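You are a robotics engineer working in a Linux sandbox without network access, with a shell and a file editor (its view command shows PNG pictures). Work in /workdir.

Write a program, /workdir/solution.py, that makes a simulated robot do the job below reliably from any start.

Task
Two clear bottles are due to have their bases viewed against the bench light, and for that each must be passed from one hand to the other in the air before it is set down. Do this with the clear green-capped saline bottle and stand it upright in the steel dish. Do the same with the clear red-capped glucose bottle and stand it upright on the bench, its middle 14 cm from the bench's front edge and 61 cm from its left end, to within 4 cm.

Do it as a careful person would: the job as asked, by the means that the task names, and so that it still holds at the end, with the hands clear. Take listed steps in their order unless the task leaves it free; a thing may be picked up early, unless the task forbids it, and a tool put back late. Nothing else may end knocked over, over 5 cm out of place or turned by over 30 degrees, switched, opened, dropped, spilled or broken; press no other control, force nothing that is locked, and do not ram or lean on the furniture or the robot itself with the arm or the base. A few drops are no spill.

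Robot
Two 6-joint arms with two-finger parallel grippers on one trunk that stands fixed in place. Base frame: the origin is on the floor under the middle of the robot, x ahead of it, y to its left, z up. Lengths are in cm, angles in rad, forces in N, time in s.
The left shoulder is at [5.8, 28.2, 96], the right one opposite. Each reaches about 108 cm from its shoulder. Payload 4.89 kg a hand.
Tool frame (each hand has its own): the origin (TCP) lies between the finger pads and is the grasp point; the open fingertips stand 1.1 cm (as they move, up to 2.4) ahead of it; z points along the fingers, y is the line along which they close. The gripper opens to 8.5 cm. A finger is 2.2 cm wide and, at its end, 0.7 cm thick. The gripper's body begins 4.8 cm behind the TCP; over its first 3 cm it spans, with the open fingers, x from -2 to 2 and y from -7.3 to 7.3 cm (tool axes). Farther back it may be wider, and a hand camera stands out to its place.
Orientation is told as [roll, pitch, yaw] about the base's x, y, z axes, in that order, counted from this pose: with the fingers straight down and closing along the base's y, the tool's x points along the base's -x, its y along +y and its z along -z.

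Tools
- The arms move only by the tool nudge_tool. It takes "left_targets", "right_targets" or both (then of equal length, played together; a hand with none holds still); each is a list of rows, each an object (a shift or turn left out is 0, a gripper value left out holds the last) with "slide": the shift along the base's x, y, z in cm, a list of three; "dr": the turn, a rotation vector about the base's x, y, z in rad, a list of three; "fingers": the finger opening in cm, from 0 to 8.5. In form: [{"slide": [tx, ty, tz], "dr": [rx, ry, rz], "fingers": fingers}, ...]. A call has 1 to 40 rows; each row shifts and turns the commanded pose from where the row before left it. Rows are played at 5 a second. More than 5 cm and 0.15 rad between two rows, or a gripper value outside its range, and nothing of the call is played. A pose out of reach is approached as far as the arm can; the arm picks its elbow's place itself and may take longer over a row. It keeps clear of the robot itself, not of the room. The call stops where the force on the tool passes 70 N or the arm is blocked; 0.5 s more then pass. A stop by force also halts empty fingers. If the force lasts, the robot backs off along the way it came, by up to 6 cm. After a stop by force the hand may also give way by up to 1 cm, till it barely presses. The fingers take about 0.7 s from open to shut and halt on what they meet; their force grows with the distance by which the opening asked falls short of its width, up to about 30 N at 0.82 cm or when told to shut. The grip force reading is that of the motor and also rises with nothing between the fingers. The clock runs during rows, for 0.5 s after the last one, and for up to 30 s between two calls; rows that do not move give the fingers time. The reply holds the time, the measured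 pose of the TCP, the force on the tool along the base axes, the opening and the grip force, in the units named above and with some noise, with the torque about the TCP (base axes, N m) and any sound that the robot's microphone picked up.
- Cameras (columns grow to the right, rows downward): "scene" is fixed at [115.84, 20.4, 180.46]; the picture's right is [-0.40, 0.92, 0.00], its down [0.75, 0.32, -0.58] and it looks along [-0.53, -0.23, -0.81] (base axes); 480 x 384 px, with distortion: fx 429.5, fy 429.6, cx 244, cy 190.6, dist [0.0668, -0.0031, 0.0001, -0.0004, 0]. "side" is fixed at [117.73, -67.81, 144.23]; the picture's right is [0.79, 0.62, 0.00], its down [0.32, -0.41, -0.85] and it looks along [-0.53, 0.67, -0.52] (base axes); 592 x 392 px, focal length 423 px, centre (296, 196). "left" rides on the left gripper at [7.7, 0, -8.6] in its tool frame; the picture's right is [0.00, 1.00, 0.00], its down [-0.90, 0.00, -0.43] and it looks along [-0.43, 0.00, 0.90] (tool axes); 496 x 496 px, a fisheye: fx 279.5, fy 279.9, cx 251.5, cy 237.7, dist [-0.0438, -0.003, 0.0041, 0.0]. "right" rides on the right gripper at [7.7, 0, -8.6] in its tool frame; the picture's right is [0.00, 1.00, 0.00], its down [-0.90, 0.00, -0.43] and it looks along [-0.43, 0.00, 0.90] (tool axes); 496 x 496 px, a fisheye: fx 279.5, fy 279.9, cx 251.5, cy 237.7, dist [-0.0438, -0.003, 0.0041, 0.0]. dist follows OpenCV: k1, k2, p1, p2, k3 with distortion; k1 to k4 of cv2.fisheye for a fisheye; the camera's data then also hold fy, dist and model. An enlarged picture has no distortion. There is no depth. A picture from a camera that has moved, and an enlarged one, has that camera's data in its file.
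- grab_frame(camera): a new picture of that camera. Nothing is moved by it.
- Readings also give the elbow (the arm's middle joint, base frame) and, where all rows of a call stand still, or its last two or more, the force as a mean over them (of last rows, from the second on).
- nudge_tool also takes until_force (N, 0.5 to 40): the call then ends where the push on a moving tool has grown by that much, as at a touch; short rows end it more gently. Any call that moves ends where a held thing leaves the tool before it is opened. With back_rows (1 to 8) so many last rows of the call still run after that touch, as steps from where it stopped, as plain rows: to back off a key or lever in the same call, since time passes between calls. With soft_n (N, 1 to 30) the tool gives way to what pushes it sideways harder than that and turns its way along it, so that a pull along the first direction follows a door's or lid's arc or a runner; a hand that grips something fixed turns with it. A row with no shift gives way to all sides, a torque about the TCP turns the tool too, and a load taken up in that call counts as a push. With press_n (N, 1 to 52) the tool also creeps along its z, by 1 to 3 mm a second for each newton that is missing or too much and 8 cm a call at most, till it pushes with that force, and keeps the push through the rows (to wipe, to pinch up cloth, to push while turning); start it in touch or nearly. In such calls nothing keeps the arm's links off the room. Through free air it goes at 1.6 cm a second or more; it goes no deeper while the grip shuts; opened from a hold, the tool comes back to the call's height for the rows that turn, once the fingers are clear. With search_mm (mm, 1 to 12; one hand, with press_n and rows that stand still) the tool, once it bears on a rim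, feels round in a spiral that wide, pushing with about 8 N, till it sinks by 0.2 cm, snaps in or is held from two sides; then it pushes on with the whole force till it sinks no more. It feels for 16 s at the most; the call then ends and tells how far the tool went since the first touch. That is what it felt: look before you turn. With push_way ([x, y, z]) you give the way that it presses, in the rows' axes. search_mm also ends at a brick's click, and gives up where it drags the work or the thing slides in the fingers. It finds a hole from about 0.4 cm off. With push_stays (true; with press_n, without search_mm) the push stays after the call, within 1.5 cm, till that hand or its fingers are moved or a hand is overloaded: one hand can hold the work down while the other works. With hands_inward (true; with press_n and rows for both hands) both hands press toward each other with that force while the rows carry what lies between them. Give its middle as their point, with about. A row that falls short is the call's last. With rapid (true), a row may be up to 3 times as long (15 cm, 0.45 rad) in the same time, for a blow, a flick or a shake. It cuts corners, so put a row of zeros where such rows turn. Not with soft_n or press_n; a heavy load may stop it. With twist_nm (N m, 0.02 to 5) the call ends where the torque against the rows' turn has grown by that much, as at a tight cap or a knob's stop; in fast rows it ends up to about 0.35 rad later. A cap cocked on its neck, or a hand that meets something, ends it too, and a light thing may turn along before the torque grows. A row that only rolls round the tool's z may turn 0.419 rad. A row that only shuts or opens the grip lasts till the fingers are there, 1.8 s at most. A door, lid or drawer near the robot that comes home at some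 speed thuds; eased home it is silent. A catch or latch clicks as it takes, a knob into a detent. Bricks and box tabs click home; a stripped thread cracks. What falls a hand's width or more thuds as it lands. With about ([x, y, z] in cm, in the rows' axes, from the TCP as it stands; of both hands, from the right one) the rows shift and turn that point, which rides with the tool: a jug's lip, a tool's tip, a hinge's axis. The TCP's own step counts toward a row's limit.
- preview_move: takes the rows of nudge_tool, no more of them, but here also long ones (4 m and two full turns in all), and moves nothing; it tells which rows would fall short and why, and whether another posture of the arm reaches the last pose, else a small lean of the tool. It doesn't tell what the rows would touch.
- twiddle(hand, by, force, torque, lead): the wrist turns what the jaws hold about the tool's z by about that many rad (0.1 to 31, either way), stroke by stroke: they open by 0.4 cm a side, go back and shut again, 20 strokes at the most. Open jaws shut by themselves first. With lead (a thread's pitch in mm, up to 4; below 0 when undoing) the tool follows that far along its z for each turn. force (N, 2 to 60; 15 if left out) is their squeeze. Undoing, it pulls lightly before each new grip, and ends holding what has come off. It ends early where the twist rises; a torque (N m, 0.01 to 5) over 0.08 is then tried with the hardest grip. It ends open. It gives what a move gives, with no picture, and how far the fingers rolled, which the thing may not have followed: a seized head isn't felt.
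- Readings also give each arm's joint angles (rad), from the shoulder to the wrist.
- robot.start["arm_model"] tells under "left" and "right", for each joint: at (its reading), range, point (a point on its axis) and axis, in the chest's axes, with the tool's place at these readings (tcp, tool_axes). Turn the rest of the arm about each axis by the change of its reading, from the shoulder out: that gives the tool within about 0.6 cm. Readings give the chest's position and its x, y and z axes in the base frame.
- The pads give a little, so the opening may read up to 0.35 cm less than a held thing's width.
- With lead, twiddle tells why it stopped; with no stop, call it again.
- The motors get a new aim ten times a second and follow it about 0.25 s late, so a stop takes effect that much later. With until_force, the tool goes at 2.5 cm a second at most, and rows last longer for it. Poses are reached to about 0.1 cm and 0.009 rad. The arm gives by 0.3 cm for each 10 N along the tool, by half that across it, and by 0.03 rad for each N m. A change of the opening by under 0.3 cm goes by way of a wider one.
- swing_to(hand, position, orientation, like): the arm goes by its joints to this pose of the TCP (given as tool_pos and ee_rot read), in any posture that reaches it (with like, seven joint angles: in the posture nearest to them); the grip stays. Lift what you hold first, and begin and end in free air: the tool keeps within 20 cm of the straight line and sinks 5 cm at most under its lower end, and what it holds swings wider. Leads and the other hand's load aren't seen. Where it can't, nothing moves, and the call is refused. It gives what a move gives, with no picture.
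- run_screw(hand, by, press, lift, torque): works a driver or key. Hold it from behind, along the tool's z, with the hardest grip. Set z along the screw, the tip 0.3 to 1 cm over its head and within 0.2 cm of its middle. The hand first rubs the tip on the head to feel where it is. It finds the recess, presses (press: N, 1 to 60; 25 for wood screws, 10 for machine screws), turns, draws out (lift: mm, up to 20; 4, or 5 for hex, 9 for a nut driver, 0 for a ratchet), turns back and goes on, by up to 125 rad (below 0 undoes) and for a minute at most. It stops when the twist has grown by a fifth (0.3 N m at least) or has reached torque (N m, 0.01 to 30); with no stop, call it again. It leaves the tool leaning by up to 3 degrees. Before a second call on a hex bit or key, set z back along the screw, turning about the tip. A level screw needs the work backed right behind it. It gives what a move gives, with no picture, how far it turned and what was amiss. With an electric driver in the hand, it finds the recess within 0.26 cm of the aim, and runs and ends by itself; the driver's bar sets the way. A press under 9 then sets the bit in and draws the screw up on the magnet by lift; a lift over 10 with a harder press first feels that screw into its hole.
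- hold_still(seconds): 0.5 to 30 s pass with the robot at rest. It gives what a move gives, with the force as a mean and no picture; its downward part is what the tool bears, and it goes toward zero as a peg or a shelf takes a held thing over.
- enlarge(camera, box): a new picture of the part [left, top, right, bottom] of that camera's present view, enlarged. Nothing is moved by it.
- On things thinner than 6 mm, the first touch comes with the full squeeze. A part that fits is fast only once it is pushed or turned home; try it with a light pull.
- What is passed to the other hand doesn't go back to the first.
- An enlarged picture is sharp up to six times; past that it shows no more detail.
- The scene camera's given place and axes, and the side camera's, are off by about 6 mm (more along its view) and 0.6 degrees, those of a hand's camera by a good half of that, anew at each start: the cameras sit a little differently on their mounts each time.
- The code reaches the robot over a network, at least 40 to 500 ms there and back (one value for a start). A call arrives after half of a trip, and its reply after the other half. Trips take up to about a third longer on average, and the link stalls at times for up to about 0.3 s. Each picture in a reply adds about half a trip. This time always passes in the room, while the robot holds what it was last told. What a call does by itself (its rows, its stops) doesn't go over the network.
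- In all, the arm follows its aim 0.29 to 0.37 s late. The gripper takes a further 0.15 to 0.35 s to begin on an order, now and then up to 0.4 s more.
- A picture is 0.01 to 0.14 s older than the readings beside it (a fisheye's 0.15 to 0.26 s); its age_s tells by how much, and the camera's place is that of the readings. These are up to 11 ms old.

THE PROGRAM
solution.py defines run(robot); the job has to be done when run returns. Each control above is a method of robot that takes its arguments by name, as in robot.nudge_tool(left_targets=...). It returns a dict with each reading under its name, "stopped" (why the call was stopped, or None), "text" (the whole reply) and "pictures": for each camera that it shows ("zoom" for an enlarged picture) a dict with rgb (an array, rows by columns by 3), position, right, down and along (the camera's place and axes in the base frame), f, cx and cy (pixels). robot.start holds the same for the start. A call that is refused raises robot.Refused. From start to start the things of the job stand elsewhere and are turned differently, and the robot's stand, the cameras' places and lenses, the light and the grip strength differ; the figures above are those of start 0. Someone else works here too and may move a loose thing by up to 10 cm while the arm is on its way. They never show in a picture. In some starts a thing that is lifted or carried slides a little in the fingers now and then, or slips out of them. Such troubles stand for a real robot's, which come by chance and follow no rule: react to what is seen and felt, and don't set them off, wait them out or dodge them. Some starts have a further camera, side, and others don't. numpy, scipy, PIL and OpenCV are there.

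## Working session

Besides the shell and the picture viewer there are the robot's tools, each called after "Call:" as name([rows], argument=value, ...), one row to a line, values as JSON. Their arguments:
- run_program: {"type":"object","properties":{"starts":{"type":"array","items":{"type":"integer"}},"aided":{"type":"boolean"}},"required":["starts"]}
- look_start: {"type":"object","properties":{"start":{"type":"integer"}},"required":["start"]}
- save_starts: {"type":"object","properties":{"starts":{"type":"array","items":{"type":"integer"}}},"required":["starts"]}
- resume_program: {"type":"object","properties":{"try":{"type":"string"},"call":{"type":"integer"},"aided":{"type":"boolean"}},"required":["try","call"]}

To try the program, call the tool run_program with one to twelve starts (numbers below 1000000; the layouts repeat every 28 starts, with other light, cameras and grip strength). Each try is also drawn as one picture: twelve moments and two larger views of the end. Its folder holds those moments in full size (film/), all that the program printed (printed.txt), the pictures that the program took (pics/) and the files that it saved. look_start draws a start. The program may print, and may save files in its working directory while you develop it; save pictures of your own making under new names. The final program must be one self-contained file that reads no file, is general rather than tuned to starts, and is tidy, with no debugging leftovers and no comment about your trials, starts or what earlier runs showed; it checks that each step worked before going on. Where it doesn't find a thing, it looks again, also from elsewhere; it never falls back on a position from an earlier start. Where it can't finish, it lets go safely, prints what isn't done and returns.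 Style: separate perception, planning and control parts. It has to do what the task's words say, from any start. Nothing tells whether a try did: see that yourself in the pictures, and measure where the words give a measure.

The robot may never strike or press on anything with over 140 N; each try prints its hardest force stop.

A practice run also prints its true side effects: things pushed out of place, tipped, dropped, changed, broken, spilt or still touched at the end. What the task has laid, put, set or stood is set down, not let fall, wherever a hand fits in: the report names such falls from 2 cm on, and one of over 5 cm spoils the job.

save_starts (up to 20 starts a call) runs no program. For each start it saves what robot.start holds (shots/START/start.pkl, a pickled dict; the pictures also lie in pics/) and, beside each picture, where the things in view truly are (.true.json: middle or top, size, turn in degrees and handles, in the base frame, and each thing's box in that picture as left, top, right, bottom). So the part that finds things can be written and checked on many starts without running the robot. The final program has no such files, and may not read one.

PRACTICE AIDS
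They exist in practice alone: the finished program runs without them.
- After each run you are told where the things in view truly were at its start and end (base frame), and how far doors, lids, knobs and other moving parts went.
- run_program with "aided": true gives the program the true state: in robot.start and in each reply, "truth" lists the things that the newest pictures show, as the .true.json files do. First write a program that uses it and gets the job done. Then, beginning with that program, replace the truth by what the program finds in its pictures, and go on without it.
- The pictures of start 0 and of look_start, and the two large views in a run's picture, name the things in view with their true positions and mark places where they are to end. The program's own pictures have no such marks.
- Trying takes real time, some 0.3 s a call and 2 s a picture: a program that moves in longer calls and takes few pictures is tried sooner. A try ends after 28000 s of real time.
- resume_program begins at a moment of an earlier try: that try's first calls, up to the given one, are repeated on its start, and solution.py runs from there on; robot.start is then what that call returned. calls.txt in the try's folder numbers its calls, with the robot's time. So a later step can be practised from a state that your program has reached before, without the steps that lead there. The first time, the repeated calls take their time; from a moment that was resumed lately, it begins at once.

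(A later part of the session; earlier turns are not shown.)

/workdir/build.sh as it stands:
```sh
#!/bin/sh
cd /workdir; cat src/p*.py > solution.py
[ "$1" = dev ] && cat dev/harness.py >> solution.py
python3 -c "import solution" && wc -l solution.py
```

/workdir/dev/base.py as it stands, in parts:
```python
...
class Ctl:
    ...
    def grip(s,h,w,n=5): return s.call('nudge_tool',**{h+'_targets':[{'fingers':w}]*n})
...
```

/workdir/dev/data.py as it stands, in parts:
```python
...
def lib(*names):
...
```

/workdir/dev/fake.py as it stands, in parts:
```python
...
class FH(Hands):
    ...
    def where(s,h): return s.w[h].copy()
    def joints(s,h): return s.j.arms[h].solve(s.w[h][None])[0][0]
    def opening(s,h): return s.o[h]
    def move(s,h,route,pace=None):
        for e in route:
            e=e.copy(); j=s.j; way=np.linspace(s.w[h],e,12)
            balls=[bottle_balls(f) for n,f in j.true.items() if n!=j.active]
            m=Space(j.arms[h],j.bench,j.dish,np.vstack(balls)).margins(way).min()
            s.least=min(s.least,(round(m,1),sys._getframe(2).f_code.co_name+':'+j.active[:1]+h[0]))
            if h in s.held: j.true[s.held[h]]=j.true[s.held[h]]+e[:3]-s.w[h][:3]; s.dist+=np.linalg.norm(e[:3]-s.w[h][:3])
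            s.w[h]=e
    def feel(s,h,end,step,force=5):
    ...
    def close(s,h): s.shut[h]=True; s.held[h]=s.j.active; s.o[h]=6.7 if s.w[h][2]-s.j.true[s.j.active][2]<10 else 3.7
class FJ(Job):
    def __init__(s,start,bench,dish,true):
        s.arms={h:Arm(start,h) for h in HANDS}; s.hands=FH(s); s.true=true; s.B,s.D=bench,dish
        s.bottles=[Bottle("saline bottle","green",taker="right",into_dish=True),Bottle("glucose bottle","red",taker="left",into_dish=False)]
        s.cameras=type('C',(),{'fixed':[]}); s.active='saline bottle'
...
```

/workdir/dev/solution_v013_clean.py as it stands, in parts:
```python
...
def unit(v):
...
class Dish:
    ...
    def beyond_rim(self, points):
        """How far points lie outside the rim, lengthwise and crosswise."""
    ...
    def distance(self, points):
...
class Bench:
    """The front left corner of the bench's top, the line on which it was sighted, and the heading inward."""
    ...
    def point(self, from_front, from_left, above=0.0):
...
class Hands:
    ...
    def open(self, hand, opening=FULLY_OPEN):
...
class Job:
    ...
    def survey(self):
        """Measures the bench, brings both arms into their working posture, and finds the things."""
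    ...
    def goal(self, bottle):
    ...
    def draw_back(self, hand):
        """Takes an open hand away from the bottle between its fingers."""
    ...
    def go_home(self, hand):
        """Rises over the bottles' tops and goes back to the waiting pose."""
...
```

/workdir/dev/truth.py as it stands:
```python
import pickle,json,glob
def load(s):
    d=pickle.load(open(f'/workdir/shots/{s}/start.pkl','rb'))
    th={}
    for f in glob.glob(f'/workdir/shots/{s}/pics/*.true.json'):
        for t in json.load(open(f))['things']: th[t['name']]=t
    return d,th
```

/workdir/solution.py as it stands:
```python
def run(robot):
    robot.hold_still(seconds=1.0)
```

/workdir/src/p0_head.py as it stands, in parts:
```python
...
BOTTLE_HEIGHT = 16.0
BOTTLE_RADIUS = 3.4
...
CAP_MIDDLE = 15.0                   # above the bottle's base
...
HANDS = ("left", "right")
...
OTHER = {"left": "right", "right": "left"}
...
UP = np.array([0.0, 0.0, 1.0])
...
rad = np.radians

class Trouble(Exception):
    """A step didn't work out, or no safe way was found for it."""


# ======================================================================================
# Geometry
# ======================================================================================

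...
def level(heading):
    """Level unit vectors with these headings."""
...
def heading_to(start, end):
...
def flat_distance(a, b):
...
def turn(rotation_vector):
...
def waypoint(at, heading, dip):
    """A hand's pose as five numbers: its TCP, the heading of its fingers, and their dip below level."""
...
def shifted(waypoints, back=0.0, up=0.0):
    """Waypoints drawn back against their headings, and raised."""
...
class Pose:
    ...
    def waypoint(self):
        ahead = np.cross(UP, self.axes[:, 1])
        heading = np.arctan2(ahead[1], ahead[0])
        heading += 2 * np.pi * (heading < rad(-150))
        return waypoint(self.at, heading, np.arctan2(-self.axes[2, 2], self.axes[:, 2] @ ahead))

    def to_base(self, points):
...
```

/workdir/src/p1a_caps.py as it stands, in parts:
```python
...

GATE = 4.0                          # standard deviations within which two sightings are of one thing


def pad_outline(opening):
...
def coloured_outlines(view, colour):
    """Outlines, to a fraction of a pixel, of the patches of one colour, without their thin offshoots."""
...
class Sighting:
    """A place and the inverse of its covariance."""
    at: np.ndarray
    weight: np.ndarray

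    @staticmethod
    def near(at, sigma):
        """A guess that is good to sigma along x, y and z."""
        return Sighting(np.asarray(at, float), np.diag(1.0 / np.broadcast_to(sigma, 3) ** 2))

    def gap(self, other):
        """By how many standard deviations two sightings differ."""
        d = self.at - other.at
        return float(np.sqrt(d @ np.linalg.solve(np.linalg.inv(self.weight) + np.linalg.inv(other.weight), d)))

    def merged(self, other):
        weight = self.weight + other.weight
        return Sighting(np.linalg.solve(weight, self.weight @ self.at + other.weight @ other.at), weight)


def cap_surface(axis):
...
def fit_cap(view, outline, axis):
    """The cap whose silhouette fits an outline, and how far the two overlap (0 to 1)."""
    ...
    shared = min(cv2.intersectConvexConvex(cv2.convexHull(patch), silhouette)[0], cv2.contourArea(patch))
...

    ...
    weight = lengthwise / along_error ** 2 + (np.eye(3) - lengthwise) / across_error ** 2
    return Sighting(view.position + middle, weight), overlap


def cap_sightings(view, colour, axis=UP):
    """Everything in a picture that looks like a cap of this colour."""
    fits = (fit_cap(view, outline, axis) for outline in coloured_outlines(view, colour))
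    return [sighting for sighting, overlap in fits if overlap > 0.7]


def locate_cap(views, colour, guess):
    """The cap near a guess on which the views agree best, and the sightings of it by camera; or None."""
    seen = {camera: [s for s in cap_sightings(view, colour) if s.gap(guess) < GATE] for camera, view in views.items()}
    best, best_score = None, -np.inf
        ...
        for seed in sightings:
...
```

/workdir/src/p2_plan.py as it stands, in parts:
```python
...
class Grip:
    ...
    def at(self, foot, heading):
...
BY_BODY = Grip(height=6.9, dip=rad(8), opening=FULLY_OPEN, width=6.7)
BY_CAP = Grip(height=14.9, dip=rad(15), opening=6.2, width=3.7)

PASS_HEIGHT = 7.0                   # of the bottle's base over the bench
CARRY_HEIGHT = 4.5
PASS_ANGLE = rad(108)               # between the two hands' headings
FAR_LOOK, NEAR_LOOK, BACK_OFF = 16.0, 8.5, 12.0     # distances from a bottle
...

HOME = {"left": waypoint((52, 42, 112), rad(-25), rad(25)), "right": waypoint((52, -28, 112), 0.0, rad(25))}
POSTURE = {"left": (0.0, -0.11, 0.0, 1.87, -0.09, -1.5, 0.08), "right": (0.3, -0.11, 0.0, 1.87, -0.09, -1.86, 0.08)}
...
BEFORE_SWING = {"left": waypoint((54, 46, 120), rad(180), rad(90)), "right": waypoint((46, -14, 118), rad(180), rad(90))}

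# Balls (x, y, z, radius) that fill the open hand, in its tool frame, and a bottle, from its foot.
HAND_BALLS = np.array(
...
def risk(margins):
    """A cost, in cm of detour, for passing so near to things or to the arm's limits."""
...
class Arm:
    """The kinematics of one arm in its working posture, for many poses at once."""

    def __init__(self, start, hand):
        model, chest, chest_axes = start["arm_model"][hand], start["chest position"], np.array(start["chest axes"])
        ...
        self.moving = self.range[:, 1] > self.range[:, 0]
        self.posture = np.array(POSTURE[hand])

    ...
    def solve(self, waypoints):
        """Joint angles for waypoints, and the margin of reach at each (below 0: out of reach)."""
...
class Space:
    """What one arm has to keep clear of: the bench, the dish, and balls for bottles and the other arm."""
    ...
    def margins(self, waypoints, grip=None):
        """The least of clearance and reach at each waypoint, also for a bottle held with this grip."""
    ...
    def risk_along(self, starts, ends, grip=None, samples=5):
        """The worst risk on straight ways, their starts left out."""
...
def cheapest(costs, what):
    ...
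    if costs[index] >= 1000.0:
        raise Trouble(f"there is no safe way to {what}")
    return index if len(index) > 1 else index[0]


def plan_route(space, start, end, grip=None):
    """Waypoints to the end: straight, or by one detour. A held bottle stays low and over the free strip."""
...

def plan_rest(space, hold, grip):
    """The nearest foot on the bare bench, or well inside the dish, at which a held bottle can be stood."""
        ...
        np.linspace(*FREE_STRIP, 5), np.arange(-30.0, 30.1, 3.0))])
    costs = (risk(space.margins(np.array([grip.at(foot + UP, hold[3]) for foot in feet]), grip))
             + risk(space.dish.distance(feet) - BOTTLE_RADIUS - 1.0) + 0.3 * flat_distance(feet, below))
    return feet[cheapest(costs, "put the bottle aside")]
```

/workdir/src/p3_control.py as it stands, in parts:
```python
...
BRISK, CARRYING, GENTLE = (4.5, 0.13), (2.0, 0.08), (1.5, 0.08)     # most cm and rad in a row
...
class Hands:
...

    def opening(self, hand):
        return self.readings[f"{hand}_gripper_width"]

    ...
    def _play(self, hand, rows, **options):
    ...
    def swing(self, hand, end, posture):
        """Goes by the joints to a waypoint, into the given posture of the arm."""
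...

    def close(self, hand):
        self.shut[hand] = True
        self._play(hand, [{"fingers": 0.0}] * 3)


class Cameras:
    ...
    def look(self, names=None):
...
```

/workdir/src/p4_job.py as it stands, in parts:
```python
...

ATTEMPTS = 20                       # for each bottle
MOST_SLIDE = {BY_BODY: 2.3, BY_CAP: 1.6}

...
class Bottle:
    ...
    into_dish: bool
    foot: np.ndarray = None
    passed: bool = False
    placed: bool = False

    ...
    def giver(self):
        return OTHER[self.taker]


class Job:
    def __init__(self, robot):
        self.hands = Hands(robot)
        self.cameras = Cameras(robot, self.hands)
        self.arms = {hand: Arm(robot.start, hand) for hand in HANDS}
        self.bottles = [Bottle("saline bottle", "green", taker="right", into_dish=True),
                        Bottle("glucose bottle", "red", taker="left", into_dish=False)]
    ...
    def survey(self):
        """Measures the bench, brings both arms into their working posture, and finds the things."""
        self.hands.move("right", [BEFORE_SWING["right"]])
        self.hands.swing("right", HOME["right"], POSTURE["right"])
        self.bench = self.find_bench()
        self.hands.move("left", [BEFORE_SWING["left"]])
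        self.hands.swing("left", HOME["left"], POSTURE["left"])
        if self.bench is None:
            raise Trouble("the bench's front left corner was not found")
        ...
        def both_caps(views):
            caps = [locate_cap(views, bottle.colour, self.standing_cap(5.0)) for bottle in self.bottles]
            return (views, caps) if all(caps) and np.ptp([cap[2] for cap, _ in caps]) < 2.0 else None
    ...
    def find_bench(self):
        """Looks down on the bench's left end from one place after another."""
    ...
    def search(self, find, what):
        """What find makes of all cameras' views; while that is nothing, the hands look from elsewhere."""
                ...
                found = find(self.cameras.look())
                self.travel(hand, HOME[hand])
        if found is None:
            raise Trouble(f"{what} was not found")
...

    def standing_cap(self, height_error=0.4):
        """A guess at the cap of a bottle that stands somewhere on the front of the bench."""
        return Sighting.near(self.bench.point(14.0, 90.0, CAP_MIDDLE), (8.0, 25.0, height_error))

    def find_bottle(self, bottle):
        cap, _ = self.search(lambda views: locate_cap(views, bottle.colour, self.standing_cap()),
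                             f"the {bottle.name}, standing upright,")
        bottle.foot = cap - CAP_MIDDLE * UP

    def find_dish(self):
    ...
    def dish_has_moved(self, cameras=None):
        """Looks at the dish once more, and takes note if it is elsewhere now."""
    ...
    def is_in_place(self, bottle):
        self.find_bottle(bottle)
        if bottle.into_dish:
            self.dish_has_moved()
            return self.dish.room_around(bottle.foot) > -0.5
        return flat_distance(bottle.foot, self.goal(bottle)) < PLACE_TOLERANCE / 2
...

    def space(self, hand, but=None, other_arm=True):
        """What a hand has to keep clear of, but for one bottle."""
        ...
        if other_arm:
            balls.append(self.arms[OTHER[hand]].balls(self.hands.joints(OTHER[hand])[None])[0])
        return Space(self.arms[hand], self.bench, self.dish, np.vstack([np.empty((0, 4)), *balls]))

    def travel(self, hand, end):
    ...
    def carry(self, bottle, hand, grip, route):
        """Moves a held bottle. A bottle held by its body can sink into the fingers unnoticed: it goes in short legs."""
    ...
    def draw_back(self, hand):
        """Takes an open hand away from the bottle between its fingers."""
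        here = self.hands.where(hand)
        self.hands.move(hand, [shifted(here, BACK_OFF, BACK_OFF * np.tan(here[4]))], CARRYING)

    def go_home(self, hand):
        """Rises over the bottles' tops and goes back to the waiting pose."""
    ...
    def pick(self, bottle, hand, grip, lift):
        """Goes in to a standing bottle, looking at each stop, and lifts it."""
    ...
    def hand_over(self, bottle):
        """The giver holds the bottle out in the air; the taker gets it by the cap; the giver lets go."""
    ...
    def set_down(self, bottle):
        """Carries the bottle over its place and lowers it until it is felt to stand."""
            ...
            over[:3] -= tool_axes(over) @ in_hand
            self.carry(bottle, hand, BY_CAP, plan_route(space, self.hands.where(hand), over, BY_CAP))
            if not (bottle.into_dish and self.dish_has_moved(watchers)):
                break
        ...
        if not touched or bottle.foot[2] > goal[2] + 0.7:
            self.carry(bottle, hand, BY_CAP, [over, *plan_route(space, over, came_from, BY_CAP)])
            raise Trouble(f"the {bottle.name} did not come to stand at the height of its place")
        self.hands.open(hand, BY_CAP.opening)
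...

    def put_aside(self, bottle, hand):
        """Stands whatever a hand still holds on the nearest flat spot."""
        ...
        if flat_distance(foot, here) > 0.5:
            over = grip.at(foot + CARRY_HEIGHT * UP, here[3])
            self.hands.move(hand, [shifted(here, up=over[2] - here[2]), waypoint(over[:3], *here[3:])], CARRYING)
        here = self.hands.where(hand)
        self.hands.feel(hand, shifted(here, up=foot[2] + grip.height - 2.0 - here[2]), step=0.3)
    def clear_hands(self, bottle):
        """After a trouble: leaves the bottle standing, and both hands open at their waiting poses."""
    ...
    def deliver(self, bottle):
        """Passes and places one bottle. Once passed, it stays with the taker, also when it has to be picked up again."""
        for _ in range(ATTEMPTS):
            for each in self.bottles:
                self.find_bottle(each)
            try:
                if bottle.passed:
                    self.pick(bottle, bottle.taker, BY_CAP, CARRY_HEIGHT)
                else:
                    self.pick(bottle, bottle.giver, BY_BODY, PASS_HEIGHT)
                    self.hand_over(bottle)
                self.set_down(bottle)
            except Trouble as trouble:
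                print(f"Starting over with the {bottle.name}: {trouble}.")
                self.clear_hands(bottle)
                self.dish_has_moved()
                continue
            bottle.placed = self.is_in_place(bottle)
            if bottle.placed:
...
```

```bash
cd /workdir; python3 - <<'E'
L=[l.split() for l in open(f'/workdir/runs/018_start53/calls.txt')]
t=[float(l[1]) for l in L]
print(' '.join(f"{L[i][0]}:{'G' if 'grab' in L[i][3] else ''}{t[i]-t[i-1]:.1f}" for i in range(285,408)))
E
```

```text
286:1.1 287:G0.0 288:2.3 289:2.1 290:G0.1 291:1.7 292:2.0 293:G0.1 294:1.7 295:5.1 296:2.5 297:2.0 298:2.1 299:1.5 300:2.5 301:2.5 302:2.3 303:G0.0 304:2.3 305:2.1 306:G0.0 307:2.1 308:2.5 309:2.1 310:2.0 311:2.5 312:3.9 313:4.0 314:1.9 315:1.1 316:2.3 317:1.3 318:2.0 319:2.4 320:2.3 321:G0.0 322:2.3 323:2.3 324:G0.1 325:2.7 326:2.6 327:2.1 328:2.0 329:1.5 330:2.5 331:3.9 332:3.8 333:1.3 334:1.9 335:1.7 336:1.9 337:2.2 338:2.0 339:1.5 340:3.9 341:3.9 342:1.3 343:1.4 344:1.7 345:1.1 346:2.1 347:2.0 348:3.9 349:3.9 350:1.8 351:1.9 352:1.6 353:1.1 354:2.1 355:2.0 356:3.9 357:3.9 358:1.9 359:1.9 360:1.7 361:1.1 362:2.0 363:2.3 364:2.3 365:G0.1 366:2.3 367:2.0 368:G0.1 369:2.5 370:2.5 371:2.1 372:2.0 373:2.5 374:3.9 375:3.8 376:1.9 377:1.9 378:1.9 379:1.9 380:2.0 381:2.1 382:1.5 383:3.9 384:3.9 385:1.3 386:1.8 387:1.7 388:1.8 389:2.1 390:3.1 391:2.3 392:G0.0 393:2.3 394:2.1 395:G0.1 396:2.5 397:2.5 398:2.0 399:2.1 400:1.5 401:1.0 402:G0.0 403:2.3 404:2.2 405:G0.1 406:1.9 407:2.4 408:2.1
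```

```bash
cd /workdir && mkdir -p dev/src_v013 && cp src/*.py dev/src_v013/ && python3 - <<'E'
import re
def sub(f,a,b,n=1):
    s=open(f).read(); assert s.count(a)==n,(f,a,s.count(a)); open(f,'w').write(s.replace(a,b))
H,C,P,K,J=['src/'+x for x in('p0_head.py','p1a_caps.py','p2_plan.py','p3_control.py','p4_job.py')]
sub(H,'''class Trouble(Exception):
    """A step didn't work out, or no safe way was found for it."""
''','''class Trouble(Exception):
    """A step didn't work out."""


class DeadEnd(Trouble):
    """No safe way was found for a step."""
''')
sub(P,'raise Trouble(f"there is no safe way to {what}")','raise DeadEnd(f"there is no safe way to {what}")')

# perception: a cap may stand or lie
sub(C,'''GATE = 4.0                          # standard deviations within which two sightings are of one thing
''','''GATE = 4.0                          # standard deviations within which two sightings are of one thing
STANDING, LYING = [UP], level(rad(np.arange(0.0, 180.0, 12.0)))     # the axes that a cap may have
''')
sub(C,'''    """A place and the inverse of its covariance."""
    at: np.ndarray
    weight: np.ndarray
''','''    """A cap's place, the inverse of that place's covariance, and its axis."""
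    at: np.ndarray
    weight: np.ndarray
    axis: np.ndarray
''')
sub(C,'''np.diag(1.0 / np.broadcast_to(sigma, 3) ** 2))''','''np.diag(1.0 / np.broadcast_to(sigma, 3) ** 2), UP)''')
sub(C,'''        weight = self.weight + other.weight
        return Sighting(np.linalg.solve(weight, self.weight @ self.at + other.weight @ other.at), weight)
''','''        weight = self.weight + other.weight
        sharper = max(self, other, key=lambda sighting: np.linalg.det(sighting.weight))
        return Sighting(np.linalg.solve(weight, self.weight @ self.at + other.weight @ other.at), weight, sharper.axis)
''')
sub(C,'return Sighting(view.position + middle, weight), overlap','return Sighting(view.position + middle, weight, axis), overlap')
sub(C,'''def cap_sightings(view, colour, axis=UP):
    """Everything in a picture that looks like a cap of this colour."""
    fits = (fit_cap(view, outline, axis) for outline in coloured_outlines(view, colour))
''','''def cap_sightings(view, colour, axes):
    """Everything in a picture that looks like a cap of this colour, with one of these axes."""
    fits = (max((fit_cap(view, outline, axis) for axis in axes), key=lambda fit: fit[1])
            for outline in coloured_outlines(view, colour))
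''')
sub(C,'''def locate_cap(views, colour, guess):''','''def locate_cap(views, colour, guess, axes=STANDING):''')
sub(C,'''    seen = {camera: [s for s in cap_sightings(view, colour) if s.gap(guess) < GATE] for camera, view in views.items()}''',
'''    seen = {camera: [s for s in cap_sightings(view, colour, axes) if s.gap(guess) < GATE]
            for camera, view in views.items()}''')
# the axis is read from the sightings themselves: keep merged() plain
sub(C,'''        sharper = max(self, other, key=lambda sighting: np.linalg.det(sighting.weight))
        return Sighting(np.linalg.solve(weight, self.weight @ self.at + other.weight @ other.at), weight, sharper.axis)
''','''        return Sighting(np.linalg.solve(weight, self.weight @ self.at + other.weight @ other.at), weight)
''')
sub(C,'''    axis: np.ndarray
''','''    axis: np.ndarray = None
''')
sub(C,'''** 2), UP)''','''** 2))''')

# planning
sub(P,'''PASS_HEIGHT = 7.0                   # of the bottle's base over the bench
CARRY_HEIGHT = 4.5
''','''LIGHT_HOLD = 3.55                   # the opening asked for where a cap is to pivot between the pads

PASS_HEIGHT = 7.0                   # of the bottle's base over the bench
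CARRY_HEIGHT = 3.5                  # clear of the dish's rim, yet so low that a bottle that slips lands upright
''')
sub(P,'''width=3.7)

LIGHT''','''width=3.7)
LIGHT''')
sub(P,'''def plan_rest(space, hold, grip):''','''def plan_from_above(space, cap, axis, heading):
    """The hold from above on a lying cap, across its axis, whose heading is nearest to the given one."""
    headings = heading_to(np.zeros(3), axis) + np.array([-np.pi, 0.0, np.pi])
    holds = np.array([waypoint(cap + 0.5 * UP, each, rad(90)) for each in headings if abs(each) < rad(135)])
    costs = space.risk_along(shifted(holds, up=BOTTLE_HEIGHT + 3.0), holds) + 3.0 * np.abs(holds[:, 3] - heading)
    return holds[cheapest(costs, "reach the fallen bottle")]


def plan_rest(space, hold, grip):''')
sub(P,'''    costs = (risk(space.margins(np.array([grip.at(foot + UP, hold[3]) for foot in feet]), grip))
             + risk(space.dish.distance(feet) - BOTTLE_RADIUS - 1.0) + 0.3 * flat_distance(feet, below))
''','''    holds = np.array([waypoint(foot + (grip.height + 1.0) * UP, *hold[3:]) for foot in feet])
    costs = (risk(space.margins(holds, grip)) + risk(space.dish.distance(feet) - BOTTLE_RADIUS - 1.0)
             + 0.3 * flat_distance(feet, below))
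''')

# control
sub(K,'''    def close(self, hand):
        self.shut[hand] = True
        self._play(hand, [{"fingers": 0.0}] * 3)''','''    def close(self, hand, opening=0.0):
        self.shut[hand] = True
        self._play(hand, [{"fingers": opening}] * 3)''')

# job
sub(J,'''ATTEMPTS = 20                       # for each bottle
''','''ATTEMPTS, DEAD_ENDS = 20, 3         # the most for each bottle
''')
sub(J,'''    foot: np.ndarray = None
    passed''','''    foot: np.ndarray = None         # while it is upright
    fallen_cap: np.ndarray = None   # while it lies
    passed''')
sub(J,'''        return OTHER[self.taker]
''','''        return OTHER[self.taker]

    @property
    def keeper(self):
        """The hand that may pick it up: once passed, a bottle stays with the taker."""
        return self.taker if self.passed else self.giver
''')
sub(J,'''locate_cap(views, bottle.colour, self.standing_cap(5.0))''','''locate_cap(views, bottle.colour, self.any_cap(CAP_MIDDLE, 5.0))''')
sub(J,'''    def standing_cap(self, height_error=0.4):
        """A guess at the cap of a bottle that stands somewhere on the front of the bench."""
        return Sighting.near(self.bench.point(14.0, 90.0, CAP_MIDDLE), (8.0, 25.0, height_error))

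    def find_bottle(self, bottle):
        cap, _ = self.search(lambda views: locate_cap(views, bottle.colour, self.standing_cap()),
                             f"the {bottle.name}, standing upright,")
        bottle.foot = cap - CAP_MIDDLE * UP
''','''    def any_cap(self, height, height_error):
        """A guess at a cap that is somewhere over the front of the bench."""
        return Sighting.near(self.bench.point(14.0, 90.0, height), (8.0, 25.0, height_error))

    def find_bottle(self, bottle):
        """Finds a bottle, standing or lying. One fixed camera alone can't tell which."""
        def find(views):
            for axes, height, error in ((STANDING, CAP_MIDDLE, 0.4), (LYING, BOTTLE_RADIUS + 1.0, 1.5)):
                cap, sightings = locate_cap(views, bottle.colour, self.any_cap(height, error), axes) or (None, {})
                if len(sightings) > 1 or set(sightings) & set(HANDS):
                    return (cap - CAP_MIDDLE * UP, None) if axes is STANDING else (None, cap)
            return None

        bottle.foot, bottle.fallen_cap = self.search(find, f"the {bottle.name}")
''')
sub(J,'''        self.find_bottle(bottle)
        if bottle.into_dish:''','''        self.find_bottle(bottle)
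        if bottle.foot is None:
            return False
        if bottle.into_dish:''')
sub(J,'''[shifted(here, BACK_OFF, BACK_OFF * np.tan(here[4]))]''','''[shifted(here, BACK_OFF * np.cos(here[4]), BACK_OFF * np.sin(here[4]))]''')
sub(J,'''            self.carry(bottle, hand, BY_CAP, plan_route(space, self.hands.where(hand), over, BY_CAP))
            if not''','''            here = self.hands.where(hand)
            lowered = shifted(here, up=over[2] - here[2])
            self.carry(bottle, hand, BY_CAP, [lowered, *plan_route(space, lowered, over, BY_CAP)])
            if not''')
sub(J,'''            self.carry(bottle, hand, BY_CAP, [over, *plan_route(space, over, came_from, BY_CAP)])
''','''            back = shifted(came_from, up=over[2] - came_from[2])
            self.carry(bottle, hand, BY_CAP, [over, *plan_route(space, over, back, BY_CAP)])
''')
sub(J,'''    def put_aside(self, bottle, hand):''','''    def stand_up(self, bottle):
        """Takes a fallen bottle lightly by the cap, from above, so that it swings upright as it is lifted."""
        hand, cap = bottle.keeper, bottle.fallen_cap
        self.hands.open(hand, BY_CAP.opening)
        heading = self.hands.where(hand)[3]
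        self.travel(hand, waypoint(cap + FAR_LOOK * UP, heading, rad(70)))
        for up, error in ((NEAR_LOOK, 3.0), (0.0, 1.0)):
            found = locate_cap(self.cameras.look([hand]), bottle.colour, Sighting.near(cap, error), LYING)
            if found is None:
                raise Trouble(f"the fallen {bottle.name} is not where it was")
            cap, sightings = found
            hold = plan_from_above(self.space(hand), cap, sightings[hand].axis, self.hands.where(hand)[3])
            if up:
                self.travel(hand, shifted(hold, up=up))
        if self.hands.feel(hand, hold, step=0.5):
            raise Trouble(f"the {hand} hand touched something on its way to the fallen {bottle.name}")
        self.hands.close(hand, LIGHT_HOLD)
        self.hands.move(hand, [shifted(hold, up=self.bench.height + CARRY_HEIGHT + BY_CAP.height - hold[2])], GENTLE)
        self.hands.close(hand)
        self.clear_hands(bottle)

    def put_aside(self, bottle, hand):''')
sub(J,'''            over = grip.at(foot + CARRY_HEIGHT * UP, here[3])
            self.hands.move(hand, [shifted(here, up=over[2] - here[2]), waypoint(over[:3], *here[3:])], CARRYING)
''','''            raised = shifted(here, up=max(foot[2] + CARRY_HEIGHT + grip.height - here[2], 0.0))
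            self.hands.move(hand, [raised, np.append(foot[:2], raised[2:])], CARRYING)
''')
sub(J,'''        """Passes and places one bottle. Once passed, it stays with the taker, also when it has to be picked up again."""
        for _ in range(ATTEMPTS):
            for each in self.bottles:
                self.find_bottle(each)
            try:
                if bottle.passed:
                    self.pick(bottle, bottle.taker, BY_CAP, CARRY_HEIGHT)
                else:
                    self.pick(bottle, bottle.giver, BY_BODY, PASS_HEIGHT)
                    self.hand_over(bottle)
                self.set_down(bottle)
            except Trouble as trouble:
                print(f"Starting over with the {bottle.name}: {trouble}.")
                self.clear_hands(bottle)
                self.dish_has_moved()
                continue
''','''        """Passes and places one bottle, starting over from a fresh look after each trouble."""
        dead_ends = 0
        for _ in range(ATTEMPTS):
            for each in self.bottles:
                self.find_bottle(each)
            fallen = next((each for each in self.bottles if each.foot is None), None)
            try:
                if fallen:
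                    print(f"The {fallen.name} has fallen over.")
                    self.stand_up(fallen)
                    self.dish_has_moved()
                    continue
                if bottle.passed:
                    self.pick(bottle, bottle.taker, BY_CAP, CARRY_HEIGHT)
                else:
                    self.pick(bottle, bottle.giver, BY_BODY, PASS_HEIGHT)
                    self.hand_over(bottle)
                self.set_down(bottle)
            except Trouble as trouble:
                print(f"Trouble with the {bottle.name}: {trouble}.")
                self.clear_hands(fallen or bottle)
                dead_ends += isinstance(trouble, DeadEnd)
                if dead_ends == DEAD_ENDS:
                    raise
                self.dish_has_moved()
                continue
''')
E
./build.sh && cat dev/data.py | head -30 && python3 dev/fake.py 0 28 3 2>&1 | head
```

```text
1229 solution.py
import pickle,glob,sys,numpy as np
sys.path.insert(0,'/workdir/src')
from scipy.spatial.transform import Rotation
def runs(pat='007_*'):
    for f in sorted(glob.glob(f'/workdir/runs/{pat}/pics.pkl')): yield f.split('/')[-2],pickle.load(open(f,'rb'))
def lib(*names):
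    ns={}
    exec(compile(''.join(open(f).read() for f in sorted(glob.glob('/workdir/src/p*.py')) if not names or f.split('/')[-1][:2] in names),'lib','exec'),sys.modules['__main__'].__dict__)
def T(truth): return {t['name']:t for t in truth}
def R_of(st,h): return Rotation.from_euler('xyz',st[h+'_ee_rot']).as_matrix()@np.diag([-1.,1,-1])
def shots(run):
    """(call index, where, camera, picture dict with rgb, readings, truth) of a run; and its log"""
    import cv2,json
    L=pickle.load(open(f'/workdir/runs/{run}/log.pkl','rb'));out=[];st=L['start'];th=T(st.get('truth',[]))
    files=iter([f for f in sorted(glob.glob(f'/workdir/runs/{run}/pics/*.png')) if '/000_' not in f])
    for i,(name,k,where,o) in enumerate(L['log'],1):
        if 'left_tool_pos' in o: st=o
        th={**th,**T(o.get('truth',[]))}
        if name=='grab_frame':
            c=k['camera'];f=next(files);assert c in f.split('/')[-1]
            im=cv2.imread(f)
            if im is None: continue
            out.append((i,where,c,{**o['pictures'][c],'rgb':im[...,::-1].copy()},st,th))
    return out,L
ok 28 of 28 least pct [3.2 3.4 3.7 4. ] carry 78.0 16s
```

```bash
cd /workdir && cat > dev/e_fall.py <<'E'

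# ---- toppling experiment (development only) ----
CYCLES = 4
def _do(self):
    rng = np.random.default_rng(int(self.hands.robot.start['pictures']['scene']['rgb'].sum()))
    H = self.hands; known = {}
    def truth():
        for cam in ('scene', 'left', 'right'):
            known.update({t['name']: t for t in H.robot.grab_frame(camera=cam)['truth']})
        return known
    def state(b):
        t = truth(); return f"{t[b.name]['centre']} t{t[b.name]['tilt']} dish {t['steel dish']['centre'][:2]}"
    self.survey()
    for b in self.bottles: b.passed = True
    for n in range(CYCLES):
        b = self.bottles[0 if n % 2 == 0 else 1]; hand = b.taker
        try:
            self.find_bottle(b)
            if b.into_dish:
                self.pick(b, hand, BY_CAP, 3.9)
                start = self.bench.point(14.0, 90.0); way = np.linspace(start, self.goal(b), 200)
                rim = way[np.argmax(self.dish.beyond_rim(way).max(axis=1) < 0)]
                at = rim + rng.uniform(-3.3, 3.3) * unit(way[-1] - way[0]); at[2] = self.bench.height + 3.9
                self.carry(b, hand, BY_CAP, plan_route(self.space(hand, but=b), H.where(hand), BY_CAP.at(at, rad(15)), BY_CAP))
                H._play(hand, [{'fingers': 8.5}] * 6); H.shut[hand] = False
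                H.move(hand, [shifted(H.where(hand), up=6)]); b.foot = None; self.draw_back(hand); self.go_home(hand)
            else:
                self.pick(b, hand, BY_CAP, 3.5)
                at = self.bench.point(rng.uniform(7, 13), rng.uniform(55, 65), 0.1); heading = rad(rng.uniform(-30, 30))
                self.carry(b, hand, BY_CAP, [BY_CAP.at(at + 3 * UP, heading), BY_CAP.at(at, heading)])
                H.open(hand, 8.5); push = heading + rad(rng.choice([-90, 90, 0]))
                if push == heading:
                    H.move(hand, [shifted(H.where(hand), 5)]); H.close(hand)
                    H._play(hand, [{'slide': (2 * level(np.array(push))).tolist()}] * 5); H.shut[hand] = False
                else: H._play(hand, [{'slide': (2 * level(np.array(push))).tolist()}] * 5)
                H.move(hand, [shifted(H.where(hand), up=6)]); b.foot = None; self.draw_back(hand); self.go_home(hand)
            out = f"{b.name[0]} {state(b)}"
            for k in range(3):
                self.find_bottle(b)
                if b.foot is not None: out += ' | up'; break
                try: self.stand_up(b)
                except Trouble as t: out += f' | {str(t)[:50]}'; self.clear_hands(b)
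                out += f' -> {state(b)}'; self.dish_has_moved()
            print(out)
            if b.foot is None: break
        except Trouble as t:
            print('setup', str(t)[:70], state(b)); self.clear_hands(b)
Job.do = _do
Job.report = lambda self: None
E
./build.sh dev; cat dev/e_fall.py >> solution.py; python3 -c "import solution"
```

```text
1259 solution.py
```

Call:
run_program(starts=[2,3,4,5,6], aided=true)

```text
start 2: the program ran to its end; ended at 130 s after 108 calls; force stops 0; side effects: fluid tipped; saline bottle was let fall 4 cm into its place; picture: runs/021_start2/film.png
truly, at the start (base frame, cm): saline bottle middle [77.5, -8.9, 98.0], turned -138.0 degrees; steel dish middle [74.8, -35.0, 91.0], turned -83.0 degrees; glucose bottle middle [74.2, 10.9, 98.0], turned 25.0 degrees; steel bench top [108.5, -0.5, 90.0], turned -90.0 degrees
truly, at the end (base frame, cm): saline bottle middle [76.1, -23.3, 98.0], turned -147.0 degrees; steel dish middle [74.8, -35.0, 91.0], turned -83.0 degrees; glucose bottle middle [79.2, 18.5, 93.4], turned 4.0 degrees; steel bench top [108.5, -0.5, 90.0], turned -90.0 degrees
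truly, parts that move: right bench drawer slides from 0 (shut) to 400 (open) mm: 0 at the start, 0 to 0 on the way, 0 at the end; left bench drawer slides from 0 (shut) to 400 (open) mm: 0 at the start, 0 to 0 on the way, 0 at the end
s [76.1, -23.3, 98.0] t0 dish [74.8, -35.0] | up
g [79.2, 18.5, 93.4] t90 dish [74.8, -35.0] | there is no safe way to move the hand there -> [79.2, 18.5, 93.4] t90 dish [74.8, -35.0] | there is no safe way to move the hand there -> [79.2, 18.5, 93.4] t90 dish [74.8, -35.0] | there is no safe way to move the hand there -> [79.2, 18.5, 93.4] t90 dish [74.8, -35.0]

start 3: the program ran to its end; ended at 82 s after 78 calls; force stops 0; side effects: fluid tipped; fluid was dropped, not set down; saline bottle was let fall 7 cm into its place; picture: runs/021_start3/film.png
truly, at the start (base frame, cm): saline bottle middle [72.3, -0.6, 98.0], turned -11.0 degrees; steel dish middle [73.0, -33.0, 91.0], turned 19.0 degrees; glucose bottle middle [75.9, 21.6, 98.0], turned 79.0 degrees; steel bench top [108.5, 9.5, 90.0], turned -90.0 degrees
truly, at the end (base frame, cm): saline bottle middle [71.7, -4.7, 93.4], turned 17.0 degrees; steel dish middle [73.0, -33.0, 91.0], turned 19.0 degrees; glucose bottle middle [75.9, 21.6, 98.0], turned 79.0 degrees; steel bench top [108.5, 9.5, 90.0], turned -90.0 degrees; stop button middle [54.0, -58.9, 131.2], slid to -0.0 (shut 0.0, open 0.5); speed dial middle [53.5, -59.5, 139.0], turned to 0.0 degrees (shut 0.0, open 90.0); main switch middle [53.5, -67.1, 131.2], turned to 90.0 degrees (shut 0.0, open 90.0)
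truly, parts that move: stop button slides from 0 (shut) to 5 (open) mm: -0 at the start, -0 to -0 on the way, -0 at the end; speed dial turns from 0 (shut) to 90 (open) degrees: 0 at the start, 0 to 0 on the way, 0 at the end; main switch turns from 0 (shut) to 90 (open) degrees: 90 at the start, 90 to 90 on the way, 90 at the end; right bench drawer slides from 0 (shut) to 400 (open) mm: 0 at the start, 0 to 0 on the way, 0 at the end
s [71.7, -4.7, 93.4] t90 dish [73.0, -33.0] | there is no safe way to move the hand there -> [71.7, -4.7, 93.4] t90 dish [73.0, -33.0] | there is no safe way to move the hand there -> [71.7, -4.7, 93.4] t90 dish [73.0, -33.0] | there is no safe way to move the hand there -> [71.7, -4.7, 93.4] t90 dish [73.0, -33.0]

start 4: the program ran to its end; ended at 103 s after 78 calls; force stops 0; side effects: fluid tipped; fluid was dropped, not set down; saline bottle was let fall 9 cm into its place; picture: runs/021_start4/film.png
truly, at the start (base frame, cm): saline bottle middle [74.1, -6.4, 98.0], turned 132.0 degrees; steel dish middle [81.2, -34.2, 91.0], turned 178.0 degrees; glucose bottle middle [74.1, 13.4, 98.0], turned 125.0 degrees; steel bench top [108.5, 4.5, 90.0], turned -90.0 degrees
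truly, at the end (base frame, cm): saline bottle middle [79.8, -33.7, 93.8], turned 178.0 degrees; steel dish middle [81.2, -34.2, 91.0], turned 178.0 degrees; glucose bottle middle [74.1, 13.4, 98.0], turned 125.0 degrees; steel bench top [108.5, 4.5, 90.0], turned -90.0 degrees; stop button middle [54.0, -63.9, 131.2], slid to -0.0 (shut 0.0, open 0.5)
truly, parts that move: stop button slides from 0 (shut) to 5 (open) mm: -0 at the start, -0 to -0 on the way, -0 at the end; right bench drawer slides from 0 (shut) to 400 (open) mm: 0 at the start, 0 to 0 on the way, 0 at the end
s [79.8, -33.7, 93.8] t90 dish [81.2, -34.2] | there is no safe way to move the hand there -> [79.8, -33.7, 93.8] t90 dish [81.2, -34.2] | there is no safe way to move the hand there -> [79.8, -33.7, 93.8] t90 dish [81.2, -34.2] | there is no safe way to move the hand there -> [79.8, -33.7, 93.8] t90 dish [81.2, -34.2]

start 5: the program ran to its end; ended at 81 s after 78 calls; force stops 0; side effects: fluid tipped; fluid was dropped, not set down; saline bottle was let fall 6 cm into its place; picture: runs/021_start5/film.png
truly, at the start (base frame, cm): saline bottle middle [72.8, -8.2, 98.0], turned 123.0 degrees; steel dish middle [73.3, -46.5, 91.0], turned 169.0 degrees; glucose bottle middle [71.6, 8.3, 98.0], turned 36.0 degrees; steel bench top [103.5, -0.5, 90.0], turned -90.0 degrees
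truly, at the end (base frame, cm): saline bottle middle [71.2, -45.6, 93.8], turned 170.0 degrees; steel dish middle [73.3, -46.5, 91.0], turned 169.0 degrees; glucose bottle middle [71.6, 8.3, 98.0], turned 36.0 degrees; steel bench top [103.5, -0.5, 90.0], turned -90.0 degrees; right bench drawer middle [78.6, -25.3, 77.2], slid to 0.0 (shut 0.0, open 40.0); wetted ampicillin vial middle [90.5, -18.0, 93.2], turned -100.0 degrees
truly, parts that move: right bench drawer slides from 0 (shut) to 400 (open) mm: 0 at the start, 0 to 0 on the way, 0 at the end; stop button slides from 0 (shut) to 5 (open) mm: -0 at the start, -0 to -0 on the way, -0 at the end; speed dial turns from 0 (shut) to 90 (open) degrees: 0 at the start, 0 to 0 on the way, 0 at the end
s [71.2, -45.6, 93.8] t90 dish [73.3, -46.5] | there is no safe way to move the hand there -> [71.2, -45.6, 93.8] t90 dish [73.3, -46.5] | there is no safe way to move the hand there -> [71.2, -45.6, 93.8] t90 dish [73.3, -46.5] | there is no safe way to move the hand there -> [71.2, -45.6, 93.8] t90 dish [73.3, -46.5]

start 6: the program ran to its end; ended at 104 s after 103 calls; force stops 0; side effects: fluid tipped; saline bottle was let fall 4 cm into its place; picture: runs/021_start6/film.png
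truly, at the start (base frame, cm): saline bottle middle [74.2, -4.5, 98.0], turned -70.0 degrees; steel dish middle [76.1, -40.3, 91.0], turned 87.0 degrees; glucose bottle middle [75.8, 16.5, 98.0], turned -40.0 degrees; steel bench top [108.5, 4.5, 90.0], turned -90.0 degrees; stop button middle [54.0, -63.9, 131.2], slid to -0.0 (shut 0.0, open 0.5); wetted ampicillin vial middle [95.5, -13.0, 93.2], turned -100.0 degrees
truly, at the end (base frame, cm): saline bottle middle [74.5, -6.3, 98.0], turned -72.0 degrees; steel dish middle [76.1, -40.3, 91.0], turned 87.0 degrees; glucose bottle middle [74.0, 42.9, 93.4], turned 5.0 degrees; steel bench top [108.5, 4.5, 90.0], turned -90.0 degrees; stop button middle [54.0, -63.9, 131.2], slid to -0.0 (shut 0.0, open 0.5)
truly, parts that move: stop button slides from 0 (shut) to 5 (open) mm: -0 at the start, -0 to -0 on the way, -0 at the end; right bench drawer slides from 0 (shut) to 400 (open) mm: 0 at the start, 0 to 0 on the way, 0 at the end; left bench drawer slides from 0 (shut) to 400 (open) mm: 0 at the start, 0 to 0 on the way, 0 at the end
setup the right hand did not get there (stopped in row 10 (right hand): the  [74.5, -6.3, 98.0] t0 dish [76.1, -40.3]
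g [74.0, 42.9, 93.4] t90 dish [76.1, -40.3] | there is no safe way to move the hand there -> [74.0, 42.9, 93.4] t90 dish [76.1, -40.3] | there is no safe way to move the hand there -> [74.0, 42.9, 93.4] t90 dish [76.1, -40.3] | there is no safe way to move the hand there -> [74.0, 42.9, 93.4] t90 dish [76.1, -40.3]
```

```bash
cd /workdir && cat > dev/t_above.py <<'E'
import sys; sys.path.insert(0,'/workdir/dev')
from data import *
import truth as TR
lib()
np.set_printoptions(precision=1,suppress=True,linewidth=200)
st,th=TR.load(2)
arm=Arm(st,'right'); print(arm.range.T); print(arm.points, arm.tcp)
for y in (-40,-15,5):
  for dip in (45,55,65,75,90):
    row=[]
    for x in (66,72,78,84,90):
        w=np.array([waypoint((x,y,z),0,rad(dip)) for z in (94,102,109)])
        row.append(arm.solve(w)[1].round().astype(int).tolist())
    print(y,dip,row)
E
python3 dev/t_above.py 2>&1 | head -40; ls runs/021_start4/pics | tail -8
```

```text
[[-3.  -1.7  0.   0.  -1.2 -3.  -3.1]
 [ 3.   2.   0.   2.9  4.8  3.   3.1]]
[[  6.  -42.   96. ]
 [  4.9 -28.3  96. ]
 [  4.9 -28.3  96. ]
 [  6.7 -41.3 138.5]
 [ 45.8 -38.2 139.1]
 [ 44.8 -25.5 139.1]
 [ 54.7 -24.8 129.1]] [ 54.7 -24.8 114.9]
-40 45 [[8, 6, 5], [8, 6, 4], [7, 5, 3], [6, 4, 2], [5, 3, -2]]
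-40 55 [[6, 4, 2], [5, 3, 2], [4, 2, 1], [3, 1, -5], [1, -14, -15]]
-40 65 [[4, 2, 0], [3, 1, -3], [1, -2, -9], [-1, -12, -22], [-9, -24, -26]]
-40 75 [[1, -2, -8], [0, -6, -14], [-5, -14, -19], [-14, -17, -24], [-28, -37, -44]]
-40 90 [[-8, -15, -22], [-14, -22, -25], [-20, -27, -33], [-30, -40, -45], [-46, -50, -55]]
-15 45 [[7, 6, 4], [7, 5, 3], [6, 4, 2], [5, 3, -1], [2, -19, -29]]
-15 55 [[5, 3, 1], [4, 2, 0], [3, 1, -5], [1, -8, -24], [-25, -9, -34]]
-15 65 [[2, 1, -4], [1, -2, -10], [-1, -12, -20], [-20, -25, -22], [-33, -28, -29]]
-15 75 [[0, -7, -14], [-5, -14, -19], [-13, -23, -22], [-18, -22, -28], [-39, -46, -52]]
-15 90 [[-14, -22, -26], [-20, -25, -32], [-24, -32, -44], [-43, -48, -52], [-52, -56, -60]]
5 45 [[4, 3, 1], [3, 1, -7], [1, -21, -29], [-16, -24, -40], [-41, -36, -49]]
5 55 [[2, -1, -10], [0, -15, -26], [-24, -15, -36], [-23, -41, -27], [-48, -51, -49]]
5 65 [[-4, -12, -23], [-20, -27, -18], [-32, -19, -32], [-40, -45, -51], [-46, -55, -61]]
5 75 [[-14, -23, -23], [-14, -22, -29], [-23, -44, -49], [-47, -54, -57], [-56, -60, -64]]
5 90 [[-25, -31, -42], [-41, -45, -50], [-50, -53, -57], [-58, -61, -53], [-62, -58, -62]]
086_scene.json
086_scene.png
087_right.json
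087_right.png
088_left.json
088_left.png
089_side.json
089_side.png
```

```bash
cd /workdir && python3 - <<'E'
def sub(f,a,b,n=1):
    s=open(f).read(); assert s.count(a)==n,(f,a,s.count(a)); open(f,'w').write(s.replace(a,b))
H,C,P,K,J=['src/'+x for x in('p0_head.py','p1a_caps.py','p2_plan.py','p3_control.py','p4_job.py')]
sub(H,'''        ahead = np.cross(UP, self.axes[:, 1])
        heading = np.arctan2(ahead[1], ahead[0])
        heading += 2 * np.pi * (heading < rad(-150))
        return waypoint(self.at, heading, np.arctan2(-self.axes[2, 2], self.axes[:, 2] @ ahead))
''','''        """A level hand's heading lies around 0, that of a hand that points down around a half turn."""
        ahead = np.cross(UP, self.axes[:, 1])
        heading, dip = np.arctan2(ahead[1], ahead[0]), np.arctan2(-self.axes[2, 2], self.axes[:, 2] @ ahead)
        return waypoint(self.at, heading % (2 * np.pi) if dip > rad(50) else heading, dip)
''')
s=open(P).read()
a=s.index('HOME = {'); b=s.index('# Balls (x, y, z')
s=s[:a]+'''# An arm has two postures, for a level hand and for one that points down, and swings between their homes.
LEVEL_POSTURE = {"left": (0.0, -0.11, 0.0, 1.87, -0.09, -1.5, 0.08), "right": (0.3, -0.11, 0.0, 1.87, -0.09, -1.86, 0.08)}
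DOWN_POSTURE = (0.0, 0.0, 0.0, 1.5, 1.5, 1.57, 0.0)
HOME = {"left": waypoint((52, 42, 112), rad(-25), rad(25)), "right": waypoint((52, -28, 112), 0.0, rad(25))}
DOWN_HOME = {"left": waypoint((54, 46, 120), np.pi, rad(90)), "right": waypoint((46, -14, 118), np.pi, rad(90))}

# Poses from which the left hand's camera looks down on the bench's left end, and a hand's camera over the bench.
CORNER_LOOKOUTS = [waypoint((x, y, 120), rad(90), rad(65))
                   for x, y in ((70, 88), (74, 82), (63, 96), (77, 74), (66, 66))]
LOOKOUTS = [(hand, waypoint(at, rad(heading), rad(35))) for hand, at, heading in (
    ("right", (56, -12, 122), 20), ("left", (56, 18, 122), -20),
    ("right", (56, -28, 117), -25), ("left", (58, 46, 122), 10))]

'''+s[b:]
open(P,'w').write(s)
sub(P,'''    """The kinematics of one arm in its working posture, for many poses at once."""

    def __init__(self, start, hand):''','''    """The kinematics of one arm in one posture, for many poses at once."""

    def __init__(self, start, hand, posture):''')
sub(P,'np.array(POSTURE[hand])','np.array(posture)')
sub(P,'''    headings = heading_to(np.zeros(3), axis) + np.array([-np.pi, 0.0, np.pi])
    holds = np.array([waypoint(cap + 0.5 * UP, each, rad(90)) for each in headings if abs(each) < rad(135)])
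''','''    headings = heading_to(np.zeros(3), axis) % np.pi + np.array([0.0, np.pi])
    holds = np.array([waypoint(cap + 0.5 * UP, each, rad(90)) for each in headings if abs(each - np.pi) < rad(135)])
''')
sub(K,'''    def opening(self, hand):''','''    def points_down(self, hand):
        return self.joints(hand)[5] > 0.0

    def opening(self, hand):''')
sub(J,'''        self.arms = {hand: Arm(robot.start, hand) for hand in HANDS}
''','''        self.start = robot.start
''')
sub(J,'''        self.hands.move("right", [BEFORE_SWING["right"]])
        self.hands.swing("right", HOME["right"], POSTURE["right"])
        self.bench = self.find_bench()
        self.hands.move("left", [BEFORE_SWING["left"]])
        self.hands.swing("left", HOME["left"], POSTURE["left"])
''','''        self.hands.move("right", [DOWN_HOME["right"]])
        self.hands.swing("right", HOME["right"], LEVEL_POSTURE["right"])
        self.bench = self.find_bench()
        self.hands.move("left", [DOWN_HOME["left"]])
        self.hands.swing("left", HOME["left"], LEVEL_POSTURE["left"])
''')
sub(J,'into their working posture','into their level posture')
sub(J,'''    def space(self, hand, but=None, other_arm=True):''','''    def arm(self, hand):
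        return Arm(self.start, hand, DOWN_POSTURE if self.hands.points_down(hand) else LEVEL_POSTURE[hand])

    def space(self, hand, but=None, other_arm=True):''')
sub(J,'self.arms[OTHER[hand]]','self.arm(OTHER[hand])')
sub(J,'Space(self.arms[hand],','Space(self.arm(hand),')
sub(J,'''            self.travel(hand, HOME[hand])
        if self.hands.opening''','''            if self.hands.points_down(hand):
                self.travel(hand, DOWN_HOME[hand])
                self.hands.swing(hand, HOME[hand], LEVEL_POSTURE[hand])
            else:
                self.travel(hand, HOME[hand])
        if self.hands.opening''')
sub(J,'''        heading = self.hands.where(hand)[3]
        self.travel(hand, waypoint(cap + FAR_LOOK * UP, heading, rad(70)))
''','''        self.hands.swing(hand, DOWN_HOME[hand], DOWN_POSTURE)
        self.travel(hand, np.append(cap + FAR_LOOK * UP, DOWN_HOME[hand][3:]))
''')
sub('dev/fake.py',"s.j.arms[h].solve(s.w[h][None])[0][0]","s.j.arm(h).solve(s.w[h][None])[0][0]\n    def points_down(s,h): return False")
sub('dev/fake.py',"Space(j.arms[h]","Space(j.arm(h)")
sub('dev/fake.py',"s.arms={h:Arm(start,h) for h in HANDS};","s.start=start;")
E
cat > dev/t_above.py <<'E'
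import sys; sys.path.insert(0,'/workdir/dev')
from data import *
import truth as TR
lib()
np.set_printoptions(precision=1,suppress=True,linewidth=200)
for seed in (2,19):
  st,th=TR.load(seed); top=th['steel bench']['top']
  bench=Bench(np.array([top[0]-43.5,top[1]+90.5,90.]),-UP,0.); print(bench.corner)
  for hand,ys in(('right',(-55,-45,-35,-20,-5,10)),('left',(-5,10,30,50))):
    sp=Space(Arm(st,hand,DOWN_POSTURE),bench,None,np.empty((0,4)))
    for y in ys:
      print(hand,y,[[int(round(sp.margins(np.array([waypoint((bench.corner[0]+f,y,z),rad(h),rad(90)) for z in (94,101,109.5)])).min())) for h in (90,180,270)] for f in (4,10,16,22)])
E
python3 dev/t_above.py 2>&1 | head -40; python3 dev/fake.py 0 28 3 2>&1 | head -5
```

```text
[65. 90. 90.]
right -55 [[-6, -6, -6], [-6, -6, -6], [-7, -7, -7], [-7, -7, -7]]
right -45 [[2, 2, 2], [2, 2, 2], [2, 2, 2], [-3, -1, -3]]
right -35 [[4, 4, 4], [4, 4, 4], [3, 4, 3], [-3, -1, -3]]
right -20 [[4, 4, 4], [4, 4, 4], [3, 4, 3], [-5, -5, -5]]
right -5 [[4, 4, 4], [4, 4, 4], [-1, -1, -1], [-58, -52, -53]]
right 10 [[4, 4, 4], [-37, -45, -44], [-56, -54, -54], [-59, -57, -57]]
left -5 [[4, 4, 4], [1, 1, 1], [-55, -54, -57], [-55, -55, -59]]
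left 10 [[4, 4, 4], [4, 4, 4], [3, 4, 3], [-53, -54, -50]]
left 30 [[4, 4, 4], [4, 4, 4], [3, 4, 3], [-3, -1, -3]]
left 50 [[4, 4, 4], [4, 4, 4], [3, 4, 3], [-3, -1, -3]]
[70. 90. 90.]
right -55 [[-6, -6, -6], [-6, -6, -6], [-7, -7, -7], [-52, -53, -49]]
right -45 [[2, 2, 2], [2, 2, 2], [2, 2, 2], [-35, -37, -33]]
right -35 [[4, 4, 4], [4, 4, 4], [3, 4, 3], [-41, -44, -38]]
right -20 [[4, 4, 4], [4, 4, 4], [2, 2, 2], [-56, -53, -53]]
right -5 [[4, 4, 4], [2, 2, 2], [-56, -55, -56], [-58, -55, -55]]
right 10 [[-16, -25, -25], [-57, -50, -50], [-60, -58, -58], [-58, -55, -55]]
left -5 [[2, 2, 2], [-57, -57, -53], [-57, -57, -60], [-55, -56, -58]]
left 10 [[4, 4, 4], [4, 4, 4], [-39, -41, -35], [-58, -58, -56]]
left 30 [[4, 4, 4], [4, 4, 4], [3, 4, 3], [-50, -52, -50]]
left 50 [[4, 4, 4], [4, 4, 4], [3, 4, 3], [-41, -46, -44]]
ok 28 of 28 least pct [3.2 3.4 3.7 4. ] carry 78.0 17s
```

```bash
cd /workdir && ./build.sh dev; cat dev/e_fall.py >> solution.py; python3 -c "import solution"
```

```text
1273 solution.py
```

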